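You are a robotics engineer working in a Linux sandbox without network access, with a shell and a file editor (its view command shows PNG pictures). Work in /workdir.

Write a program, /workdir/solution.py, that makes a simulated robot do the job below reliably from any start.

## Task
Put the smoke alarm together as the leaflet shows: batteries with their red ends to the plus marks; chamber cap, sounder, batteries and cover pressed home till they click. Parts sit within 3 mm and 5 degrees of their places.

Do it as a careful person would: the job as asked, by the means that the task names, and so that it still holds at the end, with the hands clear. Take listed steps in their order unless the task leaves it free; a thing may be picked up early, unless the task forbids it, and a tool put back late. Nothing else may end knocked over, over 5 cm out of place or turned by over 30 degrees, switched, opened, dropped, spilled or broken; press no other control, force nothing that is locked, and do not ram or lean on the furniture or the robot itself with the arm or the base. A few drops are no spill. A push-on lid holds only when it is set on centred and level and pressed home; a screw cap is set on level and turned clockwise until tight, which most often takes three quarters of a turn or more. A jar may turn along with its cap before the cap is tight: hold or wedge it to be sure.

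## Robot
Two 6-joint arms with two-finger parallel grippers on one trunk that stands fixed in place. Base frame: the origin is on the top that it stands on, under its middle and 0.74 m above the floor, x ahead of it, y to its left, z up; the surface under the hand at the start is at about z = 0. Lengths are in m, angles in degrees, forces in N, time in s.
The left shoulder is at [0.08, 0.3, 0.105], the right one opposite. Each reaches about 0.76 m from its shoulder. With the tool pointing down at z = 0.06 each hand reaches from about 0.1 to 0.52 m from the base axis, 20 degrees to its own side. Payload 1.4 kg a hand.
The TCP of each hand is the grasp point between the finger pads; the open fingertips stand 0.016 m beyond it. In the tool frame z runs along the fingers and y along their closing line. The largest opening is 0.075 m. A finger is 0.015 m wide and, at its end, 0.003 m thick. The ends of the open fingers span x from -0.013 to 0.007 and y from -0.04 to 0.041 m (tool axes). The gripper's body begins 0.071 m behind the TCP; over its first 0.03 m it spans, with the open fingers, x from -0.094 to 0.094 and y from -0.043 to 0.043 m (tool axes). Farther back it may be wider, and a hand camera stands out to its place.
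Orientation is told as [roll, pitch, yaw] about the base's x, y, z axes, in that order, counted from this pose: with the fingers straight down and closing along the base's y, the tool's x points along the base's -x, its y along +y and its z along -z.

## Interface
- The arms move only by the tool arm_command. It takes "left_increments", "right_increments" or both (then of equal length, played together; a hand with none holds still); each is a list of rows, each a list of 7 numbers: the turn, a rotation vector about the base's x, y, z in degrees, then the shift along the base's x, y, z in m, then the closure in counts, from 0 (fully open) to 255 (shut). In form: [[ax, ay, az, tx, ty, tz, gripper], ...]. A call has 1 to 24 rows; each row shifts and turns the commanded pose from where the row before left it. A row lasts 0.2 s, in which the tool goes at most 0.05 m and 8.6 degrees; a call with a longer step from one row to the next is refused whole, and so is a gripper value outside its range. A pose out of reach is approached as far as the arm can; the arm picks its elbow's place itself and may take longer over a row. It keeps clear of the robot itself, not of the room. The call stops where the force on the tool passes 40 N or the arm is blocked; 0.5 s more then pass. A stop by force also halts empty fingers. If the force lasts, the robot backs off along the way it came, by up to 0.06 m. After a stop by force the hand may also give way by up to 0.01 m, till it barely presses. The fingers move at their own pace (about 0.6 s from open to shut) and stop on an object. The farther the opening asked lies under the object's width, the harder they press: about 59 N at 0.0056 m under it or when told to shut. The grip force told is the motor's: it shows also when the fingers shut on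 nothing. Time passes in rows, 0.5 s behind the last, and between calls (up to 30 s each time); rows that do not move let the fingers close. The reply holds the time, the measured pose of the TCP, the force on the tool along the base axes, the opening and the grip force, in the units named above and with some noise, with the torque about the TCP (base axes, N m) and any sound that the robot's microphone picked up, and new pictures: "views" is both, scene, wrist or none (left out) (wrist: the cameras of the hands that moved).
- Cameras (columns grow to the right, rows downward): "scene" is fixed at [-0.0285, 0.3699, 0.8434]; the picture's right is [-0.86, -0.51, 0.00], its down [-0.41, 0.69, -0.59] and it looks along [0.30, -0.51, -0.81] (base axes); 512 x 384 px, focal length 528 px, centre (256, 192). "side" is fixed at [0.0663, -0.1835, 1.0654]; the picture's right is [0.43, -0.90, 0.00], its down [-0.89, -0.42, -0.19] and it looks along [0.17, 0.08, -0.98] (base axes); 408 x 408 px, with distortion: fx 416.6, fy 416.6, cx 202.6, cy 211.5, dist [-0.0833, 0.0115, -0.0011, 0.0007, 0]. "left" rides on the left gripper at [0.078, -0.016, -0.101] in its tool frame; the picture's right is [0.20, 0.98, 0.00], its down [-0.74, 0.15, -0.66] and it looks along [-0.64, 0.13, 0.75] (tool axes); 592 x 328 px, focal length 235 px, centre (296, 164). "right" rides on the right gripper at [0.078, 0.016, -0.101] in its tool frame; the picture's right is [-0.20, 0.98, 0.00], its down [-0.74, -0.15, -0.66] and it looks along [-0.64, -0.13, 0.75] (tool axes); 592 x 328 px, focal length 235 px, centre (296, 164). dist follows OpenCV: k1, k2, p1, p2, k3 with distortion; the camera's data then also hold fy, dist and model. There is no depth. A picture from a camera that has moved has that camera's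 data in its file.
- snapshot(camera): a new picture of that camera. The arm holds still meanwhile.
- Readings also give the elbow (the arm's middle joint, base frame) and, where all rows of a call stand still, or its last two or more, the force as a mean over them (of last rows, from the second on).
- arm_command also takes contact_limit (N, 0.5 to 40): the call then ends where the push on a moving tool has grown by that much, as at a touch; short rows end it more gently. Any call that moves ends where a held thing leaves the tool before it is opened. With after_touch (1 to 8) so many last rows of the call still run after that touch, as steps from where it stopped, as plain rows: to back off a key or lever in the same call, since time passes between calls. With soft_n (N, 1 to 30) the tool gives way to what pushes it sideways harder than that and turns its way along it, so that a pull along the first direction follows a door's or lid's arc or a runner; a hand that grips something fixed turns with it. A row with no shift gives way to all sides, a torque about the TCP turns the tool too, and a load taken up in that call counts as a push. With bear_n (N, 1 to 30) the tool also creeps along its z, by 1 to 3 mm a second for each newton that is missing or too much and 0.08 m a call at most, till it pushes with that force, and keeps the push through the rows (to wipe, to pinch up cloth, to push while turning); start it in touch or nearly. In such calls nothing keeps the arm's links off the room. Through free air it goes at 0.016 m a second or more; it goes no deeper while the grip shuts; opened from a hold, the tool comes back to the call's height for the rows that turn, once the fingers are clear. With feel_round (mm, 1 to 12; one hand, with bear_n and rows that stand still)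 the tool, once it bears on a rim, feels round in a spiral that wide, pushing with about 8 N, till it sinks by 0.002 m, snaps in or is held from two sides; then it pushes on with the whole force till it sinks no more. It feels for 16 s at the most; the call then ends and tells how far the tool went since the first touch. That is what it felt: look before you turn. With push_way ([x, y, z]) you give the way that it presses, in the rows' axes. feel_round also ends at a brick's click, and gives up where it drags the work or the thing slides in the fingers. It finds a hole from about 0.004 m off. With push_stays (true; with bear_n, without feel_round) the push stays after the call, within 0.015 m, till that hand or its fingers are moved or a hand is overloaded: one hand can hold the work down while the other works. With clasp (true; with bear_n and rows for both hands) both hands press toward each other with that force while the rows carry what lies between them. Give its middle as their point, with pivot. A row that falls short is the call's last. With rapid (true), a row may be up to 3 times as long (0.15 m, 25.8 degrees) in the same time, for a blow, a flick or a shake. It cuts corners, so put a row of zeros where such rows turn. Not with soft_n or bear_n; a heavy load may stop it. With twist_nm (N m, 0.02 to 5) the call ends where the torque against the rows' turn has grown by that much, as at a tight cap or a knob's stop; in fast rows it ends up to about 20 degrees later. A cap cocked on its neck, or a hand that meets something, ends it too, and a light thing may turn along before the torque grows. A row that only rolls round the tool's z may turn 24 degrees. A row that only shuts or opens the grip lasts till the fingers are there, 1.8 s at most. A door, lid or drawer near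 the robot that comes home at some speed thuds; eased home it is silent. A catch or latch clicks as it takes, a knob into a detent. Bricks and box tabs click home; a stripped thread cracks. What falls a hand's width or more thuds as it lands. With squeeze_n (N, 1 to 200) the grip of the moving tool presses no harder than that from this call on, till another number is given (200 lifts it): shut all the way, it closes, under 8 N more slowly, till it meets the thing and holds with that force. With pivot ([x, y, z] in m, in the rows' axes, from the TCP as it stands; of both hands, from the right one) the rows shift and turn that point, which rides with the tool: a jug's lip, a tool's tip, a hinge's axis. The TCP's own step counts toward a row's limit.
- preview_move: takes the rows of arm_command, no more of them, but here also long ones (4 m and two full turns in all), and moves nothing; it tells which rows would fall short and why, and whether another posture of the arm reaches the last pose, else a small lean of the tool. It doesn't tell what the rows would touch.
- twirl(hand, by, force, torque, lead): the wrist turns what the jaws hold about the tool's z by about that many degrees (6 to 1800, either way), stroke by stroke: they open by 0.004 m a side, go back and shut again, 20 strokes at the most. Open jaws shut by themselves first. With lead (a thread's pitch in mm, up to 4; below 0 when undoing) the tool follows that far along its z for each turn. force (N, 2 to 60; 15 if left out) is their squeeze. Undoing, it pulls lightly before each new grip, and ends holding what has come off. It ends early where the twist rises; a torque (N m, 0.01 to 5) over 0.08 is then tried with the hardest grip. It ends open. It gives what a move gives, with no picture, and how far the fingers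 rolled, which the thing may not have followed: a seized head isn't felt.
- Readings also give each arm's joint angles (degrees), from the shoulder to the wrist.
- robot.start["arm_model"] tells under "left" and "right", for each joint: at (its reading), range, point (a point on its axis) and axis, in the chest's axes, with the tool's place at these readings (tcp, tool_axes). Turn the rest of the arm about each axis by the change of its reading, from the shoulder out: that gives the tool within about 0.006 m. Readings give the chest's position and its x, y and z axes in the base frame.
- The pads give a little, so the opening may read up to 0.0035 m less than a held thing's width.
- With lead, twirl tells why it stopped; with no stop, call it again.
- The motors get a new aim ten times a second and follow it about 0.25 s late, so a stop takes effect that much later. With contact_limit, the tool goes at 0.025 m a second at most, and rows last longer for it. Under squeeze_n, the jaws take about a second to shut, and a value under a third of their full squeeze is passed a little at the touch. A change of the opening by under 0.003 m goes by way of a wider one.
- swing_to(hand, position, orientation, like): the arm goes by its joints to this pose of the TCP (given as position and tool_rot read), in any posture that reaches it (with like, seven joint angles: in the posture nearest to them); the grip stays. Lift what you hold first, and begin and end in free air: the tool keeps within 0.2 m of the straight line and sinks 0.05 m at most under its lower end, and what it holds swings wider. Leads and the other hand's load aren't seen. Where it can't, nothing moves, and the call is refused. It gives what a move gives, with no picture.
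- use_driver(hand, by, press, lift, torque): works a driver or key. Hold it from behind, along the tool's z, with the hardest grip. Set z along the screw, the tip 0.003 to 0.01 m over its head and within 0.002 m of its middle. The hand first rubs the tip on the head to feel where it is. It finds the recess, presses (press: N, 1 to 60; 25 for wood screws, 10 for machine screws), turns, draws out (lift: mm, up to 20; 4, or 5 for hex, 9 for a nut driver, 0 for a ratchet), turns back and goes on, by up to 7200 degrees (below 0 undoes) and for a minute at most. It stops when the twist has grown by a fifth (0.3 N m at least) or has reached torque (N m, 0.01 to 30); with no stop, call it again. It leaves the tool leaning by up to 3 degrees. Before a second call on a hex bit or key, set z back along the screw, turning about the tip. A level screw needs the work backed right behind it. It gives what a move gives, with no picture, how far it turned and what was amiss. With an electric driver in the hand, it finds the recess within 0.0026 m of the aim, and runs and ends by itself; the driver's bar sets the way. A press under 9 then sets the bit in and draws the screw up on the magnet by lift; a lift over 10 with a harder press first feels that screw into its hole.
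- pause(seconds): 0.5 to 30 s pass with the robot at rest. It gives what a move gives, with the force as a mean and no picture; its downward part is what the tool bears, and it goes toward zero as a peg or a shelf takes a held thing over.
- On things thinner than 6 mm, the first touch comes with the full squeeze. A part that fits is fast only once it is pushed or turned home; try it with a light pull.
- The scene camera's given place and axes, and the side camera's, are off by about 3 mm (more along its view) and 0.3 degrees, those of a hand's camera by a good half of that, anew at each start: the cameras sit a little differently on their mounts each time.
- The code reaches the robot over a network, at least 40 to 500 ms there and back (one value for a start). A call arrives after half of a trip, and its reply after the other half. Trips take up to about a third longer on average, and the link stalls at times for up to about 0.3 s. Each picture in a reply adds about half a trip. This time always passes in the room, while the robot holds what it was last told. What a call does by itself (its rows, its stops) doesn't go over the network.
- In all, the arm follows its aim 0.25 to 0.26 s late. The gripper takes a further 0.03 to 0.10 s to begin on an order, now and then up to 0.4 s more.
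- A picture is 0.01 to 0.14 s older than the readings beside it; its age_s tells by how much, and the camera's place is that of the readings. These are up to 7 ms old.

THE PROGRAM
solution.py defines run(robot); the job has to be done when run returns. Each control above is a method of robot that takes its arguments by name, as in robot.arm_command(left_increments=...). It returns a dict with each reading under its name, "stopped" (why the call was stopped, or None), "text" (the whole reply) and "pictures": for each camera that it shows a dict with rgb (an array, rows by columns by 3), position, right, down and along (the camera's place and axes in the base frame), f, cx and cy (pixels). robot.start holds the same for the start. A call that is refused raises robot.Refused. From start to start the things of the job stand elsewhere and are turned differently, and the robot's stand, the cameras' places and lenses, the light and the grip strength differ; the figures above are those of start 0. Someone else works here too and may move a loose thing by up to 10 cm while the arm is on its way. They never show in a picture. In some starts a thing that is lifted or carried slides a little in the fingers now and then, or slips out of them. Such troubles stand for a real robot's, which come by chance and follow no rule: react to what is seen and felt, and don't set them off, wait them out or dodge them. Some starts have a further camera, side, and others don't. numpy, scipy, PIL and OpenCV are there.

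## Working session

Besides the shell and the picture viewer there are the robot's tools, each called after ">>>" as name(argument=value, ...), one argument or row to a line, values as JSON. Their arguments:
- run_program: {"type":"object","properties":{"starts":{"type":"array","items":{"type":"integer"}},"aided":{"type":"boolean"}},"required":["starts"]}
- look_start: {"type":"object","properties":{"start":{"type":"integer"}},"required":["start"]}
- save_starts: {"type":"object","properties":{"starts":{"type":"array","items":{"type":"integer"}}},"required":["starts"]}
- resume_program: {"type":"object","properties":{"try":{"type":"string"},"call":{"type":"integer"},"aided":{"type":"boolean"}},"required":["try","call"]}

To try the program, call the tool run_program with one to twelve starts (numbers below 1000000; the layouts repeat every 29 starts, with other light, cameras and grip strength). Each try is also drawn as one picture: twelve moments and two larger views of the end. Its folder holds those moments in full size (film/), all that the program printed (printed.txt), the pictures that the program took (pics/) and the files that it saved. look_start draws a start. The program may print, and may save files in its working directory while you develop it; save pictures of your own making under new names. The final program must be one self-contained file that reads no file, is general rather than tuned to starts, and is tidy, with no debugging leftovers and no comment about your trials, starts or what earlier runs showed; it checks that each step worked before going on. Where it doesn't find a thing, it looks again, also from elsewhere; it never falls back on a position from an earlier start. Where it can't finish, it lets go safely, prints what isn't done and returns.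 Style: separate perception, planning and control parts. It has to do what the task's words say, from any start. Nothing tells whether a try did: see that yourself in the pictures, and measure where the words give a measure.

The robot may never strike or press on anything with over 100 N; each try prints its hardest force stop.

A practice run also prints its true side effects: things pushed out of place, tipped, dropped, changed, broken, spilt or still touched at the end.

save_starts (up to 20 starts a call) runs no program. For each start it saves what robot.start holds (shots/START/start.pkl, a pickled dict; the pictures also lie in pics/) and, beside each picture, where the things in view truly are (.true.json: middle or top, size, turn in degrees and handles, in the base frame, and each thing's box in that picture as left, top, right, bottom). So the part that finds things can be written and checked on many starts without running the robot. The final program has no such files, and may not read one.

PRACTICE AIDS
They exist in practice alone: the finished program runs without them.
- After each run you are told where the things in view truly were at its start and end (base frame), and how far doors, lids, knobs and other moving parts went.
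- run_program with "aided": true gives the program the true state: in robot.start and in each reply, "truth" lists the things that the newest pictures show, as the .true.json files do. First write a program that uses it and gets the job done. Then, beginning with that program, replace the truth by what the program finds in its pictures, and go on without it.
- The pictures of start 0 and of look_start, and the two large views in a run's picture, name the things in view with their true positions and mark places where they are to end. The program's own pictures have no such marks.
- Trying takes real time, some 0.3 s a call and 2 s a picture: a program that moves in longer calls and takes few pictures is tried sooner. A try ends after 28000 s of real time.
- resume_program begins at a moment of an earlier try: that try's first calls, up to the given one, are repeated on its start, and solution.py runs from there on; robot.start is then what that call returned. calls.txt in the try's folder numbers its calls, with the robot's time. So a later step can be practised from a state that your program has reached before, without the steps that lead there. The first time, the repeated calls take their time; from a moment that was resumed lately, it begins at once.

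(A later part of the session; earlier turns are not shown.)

>>> run_program(
  starts=[17,23,46,52,41,48,140,142,143,144,116,117],
  aided=true,
)

```text
start 17: the program ran to its end; ended at 716 s after 380 calls; force stops 0; side effects: none; picture: runs/027_start17/film.png
truly, at the start (base frame, m): circuit board middle [0.239, 0.163, 0.013], turned 124.0 degrees; insect screen middle [0.444, -0.072, 0.005], turned 49.0 degrees; red test plunger middle [0.392, -0.004, 0.022], turned -136.0 degrees; chamber cap middle [0.379, 0.238, 0.006], turned -56.0 degrees; sounder middle [0.308, -0.013, 0.008], turned -71.0 degrees; blue battery middle [0.133, -0.308, 0.007], turned 94.0 degrees; blue battery middle [0.162, -0.134, 0.007], turned 124.0 degrees; alarm cover middle [0.531, -0.474, 0.027], turned -123.0 degrees; battery rest middle [0.265, -0.375, 0.006], turned -90.0 degrees; leaflet middle [0.604, -0.141, 0.133], turned -86.0 degrees
truly, at the end (base frame, m): circuit board middle [0.321, -0.191, 0.043], turned -90.0 degrees; insect screen middle [0.322, -0.222, 0.042], turned 36.0 degrees; red test plunger middle [0.32, -0.19, 0.058], turned -106.0 degrees; chamber cap middle [0.321, -0.223, 0.053], turned -159.0 degrees; sounder middle [0.321, -0.159, 0.04], turned -100.0 degrees; blue battery middle [0.276, -0.19, 0.037], turned -91.0 degrees; blue battery middle [0.364, -0.19, 0.037], turned -90.0 degrees; alarm cover middle [0.32, -0.19, 0.049], turned -152.0 degrees; battery rest middle [0.265, -0.375, 0.006], turned -90.0 degrees
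Setback: the circuit board is not where it was.

start 23: the program ran to its end; ended at 133 s after 87 calls; force stops 1, the hardest at 47 N; side effects: al board is still touched; picture: runs/027_start23/film.png
truly, at the start (base frame, m): circuit board middle [0.064, -0.152, 0.013], turned -73.0 degrees; insect screen middle [0.464, 0.055, 0.005], turned 71.0 degrees; red test plunger middle [0.1, 0.056, 0.022], turned 21.0 degrees; chamber cap middle [0.314, -0.085, 0.006], turned 51.0 degrees; sounder middle [0.301, 0.055, 0.008], turned -112.0 degrees; blue battery middle [0.182, -0.091, 0.007], turned -170.0 degrees; blue battery middle [0.141, -0.52, 0.007], turned -115.0 degrees; alarm cover middle [0.298, -0.62, 0.027], turned -118.0 degrees; leaflet middle [0.585, -0.225, 0.133], turned -82.0 degrees; battery rest middle [0.265, -0.425, 0.006], turned -90.0 degrees
truly, at the end (base frame, m): circuit board middle [0.066, -0.149, 0.023], turned -73.0 degrees; insect screen middle [0.464, 0.055, 0.005], turned 71.0 degrees; red test plunger middle [0.1, 0.056, 0.022], turned 21.0 degrees; chamber cap middle [0.314, -0.085, 0.006], turned 51.0 degrees; sounder middle [0.301, 0.055, 0.008], turned -112.0 degrees; blue battery middle [0.182, -0.091, 0.007], turned -170.0 degrees; blue battery middle [0.141, -0.52, 0.007], turned -115.0 degrees; alarm cover middle [0.298, -0.62, 0.027], turned -118.0 degrees; battery rest middle [0.265, -0.425, 0.006], turned -90.0 degrees
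Setback: the right arm was stopped on its way.
Setback: there is no free way for the right arm.
Setback: there is no free way for the right arm.
Setback: there is no free way for the right arm.
Setback: there is no free way for the right arm.
Setback: there is no free way for the right arm.
Setback: there is no free way for the right arm.
Setback: there is no free way for the right arm.
Setback: there is no free way for the right arm.
Setback: there is no free way for the right arm.
Setback: there is no free way for the right arm.
Setback: there is no free way for the right arm.
Setback: there is no free way for the right arm.
Setback: there is no free way for the right arm.
Setback: there is no free way for the right arm.
Setback: there is no free way for the right arm.
Setback: there is no free way for the right arm.
Setback: there is no free way for the right arm.
Setback: there is no free way for the right arm.
Setback: there is no free way for the right arm.
Setback: there is no free way for the right arm.
Setback: there is no free way for the right arm.
Setback: there is no free way for the right arm.
Setback: there is no free way for the right arm.
FAILED a_geometry.Setback: the circuit board could not be fitted
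Setback: there is no free way for the right arm.
Setback: there is no free way for the right arm.
Setback: there is no free way for the right arm.

start 46: the program ran to its end; ended at 644 s after 395 calls; force stops 0; side effects: none; picture: runs/027_start46/film.png
truly, at the start (base frame, m): circuit board middle [0.239, 0.163, 0.013], turned 124.0 degrees; insect screen middle [0.444, -0.072, 0.005], turned 49.0 degrees; red test plunger middle [0.392, -0.004, 0.022], turned -136.0 degrees; chamber cap middle [0.379, 0.238, 0.006], turned -56.0 degrees; sounder middle [0.308, -0.013, 0.008], turned -71.0 degrees; blue battery middle [0.133, -0.308, 0.007], turned 94.0 degrees; blue battery middle [0.162, -0.134, 0.007], turned 124.0 degrees; alarm cover middle [0.531, -0.474, 0.027], turned -123.0 degrees; battery rest middle [0.265, -0.375, 0.006], turned -90.0 degrees; leaflet middle [0.604, -0.141, 0.133], turned -86.0 degrees
truly, at the end (base frame, m): circuit board middle [0.321, -0.191, 0.043], turned -90.0 degrees; insect screen middle [0.322, -0.222, 0.042], turned 34.0 degrees; red test plunger middle [0.32, -0.191, 0.058], turned -107.0 degrees; chamber cap middle [0.321, -0.223, 0.053], turned -176.0 degrees; sounder middle [0.321, -0.159, 0.04], turned -85.0 degrees; blue battery middle [0.276, -0.19, 0.037], turned -91.0 degrees; blue battery middle [0.364, -0.19, 0.038], turned -91.0 degrees; alarm cover middle [0.32, -0.19, 0.049], turned -153.0 degrees; battery rest middle [0.265, -0.375, 0.006], turned -90.0 degrees

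start 52: the program ran to its end; ended at 451 s after 116 calls; force stops 1, the hardest at 46 N; side effects: al board is still touched; picture: runs/027_start52/film.png
truly, at the start (base frame, m): circuit board middle [0.064, -0.152, 0.013], turned -73.0 degrees; insect screen middle [0.464, 0.055, 0.005], turned 71.0 degrees; red test plunger middle [0.1, 0.056, 0.022], turned 21.0 degrees; chamber cap middle [0.314, -0.085, 0.006], turned 51.0 degrees; sounder middle [0.301, 0.055, 0.008], turned -112.0 degrees; blue battery middle [0.182, -0.091, 0.007], turned -170.0 degrees; blue battery middle [0.141, -0.52, 0.007], turned -115.0 degrees; alarm cover middle [0.298, -0.62, 0.027], turned -118.0 degrees; leaflet middle [0.585, -0.225, 0.133], turned -82.0 degrees; battery rest middle [0.265, -0.425, 0.006], turned -90.0 degrees
truly, at the end (base frame, m): circuit board middle [0.067, -0.149, 0.026], turned -73.0 degrees; insect screen middle [0.464, 0.055, 0.005], turned 71.0 degrees; red test plunger middle [0.1, 0.056, 0.022], turned 21.0 degrees; chamber cap middle [0.314, -0.085, 0.006], turned 51.0 degrees; sounder middle [0.301, 0.055, 0.008], turned -112.0 degrees; blue battery middle [0.182, -0.091, 0.007], turned -170.0 degrees; blue battery middle [0.141, -0.52, 0.007], turned -115.0 degrees; alarm cover middle [0.298, -0.62, 0.027], turned -118.0 degrees; battery rest middle [0.265, -0.425, 0.006], turned -90.0 degrees
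Setback: the right arm was stopped on its way.
Setback: there is no free way for the right arm.
Setback: there is no free way for the right arm.
Setback: there is no free way for the right arm.
Setback: there is no free way for the right arm.
Setback: there is no free way for the right arm.
Setback: there is no free way for the right arm.
Setback: there is no free way for the right arm.
Setback: there is no free way for the right arm.
Setback: there is no free way for the right arm.
Setback: there is no free way for the right arm.
Setback: there is no free way for the right arm.
Setback: there is no free way for the right arm.
Setback: there is no free way for the right arm.
Setback: there is no free way for the right arm.
Setback: there is no free way for the right arm.
Setback: there is no free way for the right arm.
Setback: there is no free way for the right arm.
Setback: there is no free way for the right arm.
Setback: there is no free way for the right arm.
Setback: there is no free way for the right arm.
Setback: there is no free way for the right arm.
Setback: there is no free way for the right arm.
Setback: there is no free way for the right arm.
FAILED a_geometry.Setback: the circuit board could not be fitted
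Setback: there is no free way for the right arm.
Setback: there is no free way for the right arm.
Setback: there is no free way for the right arm.

start 41: the program ran to its end; ended at 277 s after 160 calls; force stops 0; side effects: none; picture: runs/027_start41/film.png
truly, at the start (base frame, m): circuit board middle [0.189, 0.034, 0.013], turned -156.0 degrees; insect screen middle [0.046, -0.175, 0.005], turned -90.0 degrees; red test plunger middle [0.101, -0.063, 0.022], turned 109.0 degrees; chamber cap middle [0.329, 0.036, 0.006], turned -162.0 degrees; sounder middle [0.082, 0.09, 0.008], turned 163.0 degrees; blue battery middle [0.242, -0.445, 0.007], turned 151.0 degrees; blue battery middle [0.304, -0.337, 0.007], turned -52.0 degrees; alarm cover middle [0.296, -0.591, 0.027], turned 160.0 degrees; leaflet middle [0.519, -0.107, 0.133], turned -88.0 degrees; battery rest middle [0.165, -0.375, 0.006], turned -90.0 degrees
truly, at the end (base frame, m): circuit board middle [0.22, -0.19, 0.043], turned -90.0 degrees; insect screen middle [0.046, -0.175, 0.005], turned -90.0 degrees; red test plunger middle [0.101, -0.063, 0.022], turned 109.0 degrees; chamber cap middle [0.329, 0.036, 0.006], turned -162.0 degrees; sounder middle [0.082, 0.09, 0.008], turned 163.0 degrees; blue battery middle [0.242, -0.445, 0.007], turned 151.0 degrees; blue battery middle [0.304, -0.337, 0.007], turned -52.0 degrees; alarm cover middle [0.296, -0.591, 0.027], turned 160.0 degrees; battery rest middle [0.165, -0.375, 0.006], turned -90.0 degrees; leaflet middle [0.519, -0.107, 0.133], turned -88.0 degrees
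Setback: there is no free way for the right arm.
Setback: there is no free way for the right arm.
Setback: there is no free way for the left arm.
Setback: there is no free way for the right arm.
Setback: there is no free way for the right arm.
Setback: there is no free way for the left arm.
Setback: there is no free way for the right arm.
Setback: there is no free way for the right arm.
Setback: there is no free way for the left arm.
Setback: there is no free way for the right arm.
Setback: there is no free way for the right arm.
Setback: there is no free way for the right arm.
Setback: there is no free way for the left arm.
Setback: there is no free way for the right arm.
Setback: there is no free way for the right arm.
Setback: there is no free way for the left arm.
Setback: there is no free way for the right arm.
Setback: there is no free way for the right arm.
Setback: there is no free way for the left arm.
Setback: there is no free way for the right arm.
Setback: there is no free way for the right arm.
Setback: there is no free way for the right arm.
Setback: there is no free way for the left arm.
FAILED a_geometry.Setback: the insect screen could not be fitted

start 48: the program ran to its end; ended at 619 s after 377 calls; force stops 0; side effects: none; picture: runs/027_start48/film.png
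truly, at the start (base frame, m): circuit board middle [0.146, 0.194, 0.013], turned -146.0 degrees; insect screen middle [0.45, -0.123, 0.005], turned 99.0 degrees; red test plunger middle [0.178, -0.179, 0.022], turned 37.0 degrees; chamber cap middle [0.45, -0.004, 0.006], turned 114.0 degrees; sounder middle [0.287, 0.046, 0.008], turned -14.0 degrees; blue battery middle [0.45, -0.194, 0.007], turned -27.0 degrees; blue battery middle [0.331, -0.407, 0.007], turned -179.0 degrees; alarm cover middle [0.198, -0.528, 0.027], turned 115.0 degrees; battery rest middle [0.265, -0.325, 0.006], turned -90.0 degrees; leaflet middle [0.595, -0.207, 0.133], turned -88.0 degrees
truly, at the end (base frame, m): circuit board middle [0.321, -0.141, 0.043], turned -90.0 degrees; red test plunger middle [0.32, -0.141, 0.058], turned 63.0 degrees; chamber cap middle [0.321, -0.173, 0.053], turned -7.0 degrees; sounder middle [0.321, -0.109, 0.04], turned -30.0 degrees; blue battery middle [0.364, -0.14, 0.037], turned -90.0 degrees; blue battery middle [0.276, -0.14, 0.037], turned -90.0 degrees; alarm cover middle [0.32, -0.14, 0.049], turned -125.0 degrees; battery rest middle [0.265, -0.325, 0.006], turned -90.0 degrees; leaflet middle [0.595, -0.207, 0.133], turned -88.0 degrees
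Setback: there is no free way for the right arm.
Setback: the battery is not where it was.

start 140: the program ran to its end; ended at 637 s after 395 calls; force stops 0; side effects: none; picture: runs/027_start140/film.png
truly, at the start (base frame, m): circuit board middle [0.227, 0.155, 0.013], turned -34.0 degrees; insect screen middle [0.398, 0.091, 0.005], turned 43.0 degrees; red test plunger middle [0.331, 0.16, 0.022], turned 16.0 degrees; chamber cap middle [0.418, 0.275, 0.006], turned -41.0 degrees; sounder middle [0.444, -0.017, 0.008], turned -58.0 degrees; blue battery middle [0.405, -0.239, 0.007], turned -23.0 degrees; blue battery middle [0.438, -0.163, 0.007], turned 38.0 degrees; alarm cover middle [0.19, -0.514, 0.027], turned -9.0 degrees; battery rest middle [0.265, -0.275, 0.006], turned -90.0 degrees; leaflet middle [0.598, -0.074, 0.133], turned -84.0 degrees
truly, at the end (base frame, m): circuit board middle [0.321, -0.091, 0.043], turned -90.0 degrees; red test plunger middle [0.32, -0.091, 0.058], turned 44.0 degrees; chamber cap middle [0.321, -0.123, 0.053], turned -164.0 degrees; sounder middle [0.321, -0.059, 0.04], turned 62.0 degrees; blue battery middle [0.364, -0.09, 0.038], turned -91.0 degrees; blue battery middle [0.276, -0.09, 0.037], turned -91.0 degrees; alarm cover middle [0.32, -0.09, 0.049], turned 111.0 degrees; battery rest middle [0.265, -0.275, 0.006], turned -90.0 degrees

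start 142: the program ran to its end; ended at 592 s after 382 calls; force stops 0; side effects: none; picture: runs/027_start142/film.png
truly, at the start (base frame, m): circuit board middle [0.189, 0.417, 0.013], turned 86.0 degrees; insect screen middle [0.317, 0.401, 0.005], turned 105.0 degrees; red test plunger middle [0.409, 0.572, 0.022], turned -89.0 degrees; chamber cap middle [0.192, 0.587, 0.006], turned -168.0 degrees; sounder middle [0.251, 0.463, 0.008], turned -40.0 degrees; blue battery middle [0.371, -0.231, 0.007], turned -173.0 degrees; blue battery middle [0.068, 0.084, 0.007], turned -36.0 degrees; alarm cover middle [0.427, -0.065, 0.027], turned -4.0 degrees; battery rest middle [0.265, 0.025, 0.006], turned -90.0 degrees
truly, at the end (base frame, m): circuit board middle [0.321, 0.21, 0.043], turned -90.0 degrees; insect screen middle [0.321, 0.179, 0.042], turned 31.0 degrees; red test plunger middle [0.32, 0.21, 0.058], turned 75.0 degrees; chamber cap middle [0.321, 0.178, 0.053], turned 88.0 degrees; sounder middle [0.32, 0.242, 0.04], turned -55.0 degrees; blue battery middle [0.364, 0.21, 0.037], turned -91.0 degrees; blue battery middle [0.276, 0.21, 0.039], turned -91.0 degrees; alarm cover middle [0.32, 0.21, 0.049], turned -20.0 degrees; battery rest middle [0.265, 0.025, 0.006], turned -90.0 degrees; white pizza box lid flap middle [0.21, -0.682, 0.002], turned to 0.0 degrees (shut 90.0, open 0.0)
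truly, parts that move: white pizza box lid flap turns from 90 (shut) to 0 (open) degrees: 0 at the start, 0 to 0 on the way, 0 at the end

start 143: the program ran to its end; ended at 511 s after 325 calls; force stops 0; side effects: none; picture: runs/027_start143/film.png
truly, at the start (base frame, m): circuit board middle [0.131, 0.013, 0.013], turned 37.0 degrees; insect screen middle [0.124, 0.155, 0.005], turned 37.0 degrees; red test plunger middle [0.483, -0.114, 0.022], turned 115.0 degrees; chamber cap middle [0.393, 0.068, 0.006], turned -75.0 degrees; sounder middle [0.344, 0.005, 0.008], turned 21.0 degrees; blue battery middle [0.453, -0.271, 0.007], turned 96.0 degrees; blue battery middle [0.161, -0.226, 0.007], turned 51.0 degrees; alarm cover middle [0.417, -0.421, 0.027], turned -91.0 degrees; battery rest middle [0.265, -0.375, 0.006], turned -90.0 degrees; leaflet middle [0.621, -0.228, 0.133], turned -93.0 degrees
truly, at the end (base frame, m): circuit board middle [0.321, -0.191, 0.043], turned -90.0 degrees; insect screen middle [0.321, -0.222, 0.042], turned 39.0 degrees; red test plunger middle [0.32, -0.19, 0.058], turned 97.0 degrees; chamber cap middle [0.321, -0.223, 0.053], turned 149.0 degrees; sounder middle [0.321, -0.159, 0.04], turned 6.0 degrees; blue battery middle [0.364, -0.19, 0.037], turned -90.0 degrees; blue battery middle [0.276, -0.19, 0.037], turned -90.0 degrees; alarm cover middle [0.32, -0.19, 0.049], turned -15.0 degrees; battery rest middle [0.265, -0.375, 0.006], turned -90.0 degrees; leaflet middle [0.621, -0.228, 0.133], turned -93.0 degrees

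start 144: the program ran to its end; ended at 642 s after 343 calls; force stops 0; side effects: none; picture: runs/027_start144/film.png
truly, at the start (base frame, m): circuit board middle [0.196, -0.042, 0.013], turned 16.0 degrees; insect screen middle [0.138, -0.236, 0.005], turned -102.0 degrees; red test plunger middle [0.362, -0.018, 0.022], turned 175.0 degrees; chamber cap middle [0.255, 0.137, 0.006], turned 111.0 degrees; sounder middle [0.435, 0.211, 0.008], turned -53.0 degrees; blue battery middle [0.145, -0.387, 0.007], turned -102.0 degrees; blue battery middle [0.448, -0.386, 0.007], turned -101.0 degrees; alarm cover middle [0.243, -0.559, 0.027], turned 81.0 degrees; leaflet middle [0.588, -0.266, 0.133], turned -91.0 degrees; battery rest middle [0.265, -0.375, 0.006], turned -90.0 degrees
truly, at the end (base frame, m): circuit board middle [0.321, -0.191, 0.043], turned -90.0 degrees; insect screen middle [0.321, -0.222, 0.042], turned -28.0 degrees; red test plunger middle [0.32, -0.191, 0.058], turned -152.0 degrees; chamber cap middle [0.321, -0.223, 0.053], turned 154.0 degrees; sounder middle [0.321, -0.159, 0.04], turned -159.0 degrees; blue battery middle [0.276, -0.19, 0.037], turned -90.0 degrees; blue battery middle [0.364, -0.19, 0.037], turned -89.0 degrees; alarm cover middle [0.32, -0.19, 0.049], turned -160.0 degrees; battery rest middle [0.265, -0.375, 0.006], turned -90.0 degrees; leaflet middle [0.588, -0.266, 0.133], turned -91.0 degrees
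Setback: the circuit board lies otherwise than thought.

start 116: the program ran to its end; ended at 569 s after 345 calls; force stops 0; side effects: none; picture: runs/027_start116/film.png
truly, at the start (base frame, m): circuit board middle [0.252, -0.23, 0.013], turned 44.0 degrees; insect screen middle [0.095, -0.014, 0.005], turned 168.0 degrees; red test plunger middle [0.225, 0.164, 0.022], turned -65.0 degrees; chamber cap middle [0.202, 0.113, 0.006], turned 44.0 degrees; sounder middle [0.397, 0.027, 0.008], turned -58.0 degrees; blue battery middle [0.286, -0.334, 0.007], turned 104.0 degrees; blue battery middle [0.531, -0.083, 0.007], turned 51.0 degrees; alarm cover middle [0.594, -0.237, 0.027], turned 132.0 degrees; battery rest middle [0.382, -0.219, 0.006], turned -45.0 degrees; leaflet middle [0.529, 0.136, 0.133], turned -46.0 degrees
truly, at the end (base frame, m): circuit board middle [0.291, -0.05, 0.043], turned -45.0 degrees; insect screen middle [0.314, -0.072, 0.042], turned -164.0 degrees; red test plunger middle [0.29, -0.05, 0.058], turned -50.0 degrees; chamber cap middle [0.313, -0.072, 0.053], turned 118.0 degrees; sounder middle [0.268, -0.027, 0.04], turned 31.0 degrees; blue battery middle [0.259, -0.081, 0.037], turned -45.0 degrees; blue battery middle [0.321, -0.018, 0.037], turned -45.0 degrees; alarm cover middle [0.29, -0.049, 0.049], turned -124.0 degrees; battery rest middle [0.382, -0.219, 0.006], turned -45.0 degrees; leaflet middle [0.529, 0.136, 0.133], turned -46.0 degrees

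start 117: the program ran to its end; ended at 1549 s after 705 calls; force stops 0; side effects: none; picture: runs/027_start117/film.png
truly, at the start (base frame, m): circuit board middle [0.107, 0.13, 0.013], turned -162.0 degrees; insect screen middle [0.387, 0.087, 0.005], turned 6.0 degrees; red test plunger middle [0.335, 0.31, 0.022], turned -160.0 degrees; chamber cap middle [0.291, 0.112, 0.006], turned -147.0 degrees; sounder middle [0.081, -0.018, 0.008], turned 119.0 degrees; blue battery middle [0.438, -0.081, 0.007], turned -172.0 degrees; blue battery middle [0.135, -0.186, 0.007], turned 51.0 degrees; alarm cover middle [0.494, -0.33, 0.027], turned -163.0 degrees; battery rest middle [0.265, -0.275, 0.006], turned -90.0 degrees; leaflet middle [0.617, -0.011, 0.133], turned -90.0 degrees
truly, at the end (base frame, m): circuit board middle [0.107, 0.13, 0.013], turned -162.0 degrees; insect screen middle [0.387, 0.087, 0.005], turned 6.0 degrees; red test plunger middle [0.335, 0.31, 0.022], turned -160.0 degrees; chamber cap middle [0.291, 0.112, 0.006], turned -147.0 degrees; sounder middle [0.081, -0.018, 0.008], turned 119.0 degrees; blue battery middle [0.438, -0.081, 0.007], turned -172.0 degrees; blue battery middle [0.135, -0.186, 0.007], turned 51.0 degrees; alarm cover middle [0.494, -0.33, 0.027], turned -163.0 degrees; battery rest middle [0.265, -0.275, 0.006], turned -90.0 degrees
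Setback: the right camera cannot make out the base.
Setback: the right camera cannot make out the base.
Setback: the right camera cannot make out the base.
Setback: the right camera cannot make out the base.
Setback: the right camera cannot make out the base.
Setback: the right camera cannot make out the base.
Setback: the right camera cannot make out the base.
Setback: the right camera cannot make out the base.
Setback: the right camera cannot make out the base.
Setback: the right camera cannot make out the base.
Setback: the right camera cannot make out the base.
Setback: the right camera cannot make out the base.
Setback: the right camera cannot make out the base.
Setback: the right camera cannot make out the base.
Setback: the right camera cannot make out the base.
Setback: the right camera cannot make out the base.
Setback: the right camera cannot make out the base.
Setback: the right camera cannot make out the base.
Setback: the right camera cannot make out the base.
Setback: the right camera cannot make out the base.
Setback: the right camera cannot make out the base.
Setback: the right camera cannot make out the base.
Setback: the right camera cannot make out the base.
Setback: the right camera cannot make out the base.
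FAILED a_geometry.Setback: the circuit board could not be fitted
```

```bash
cd /workdir; wc -l src/*.py; ls runs | tail -15
```

```text
  271 src/a_geometry.py
  291 src/b_things.py
  416 src/c_perception.py
  402 src/d_planning.py
  196 src/e_control.py
  350 src/f_job.py
    4 src/notes.py
 1930 total
025_start8
025_start9
026_start23
027_start116
027_start117
027_start140
027_start142
027_start143
027_start144
027_start17
027_start23
027_start41
027_start46
027_start48
027_start52
```

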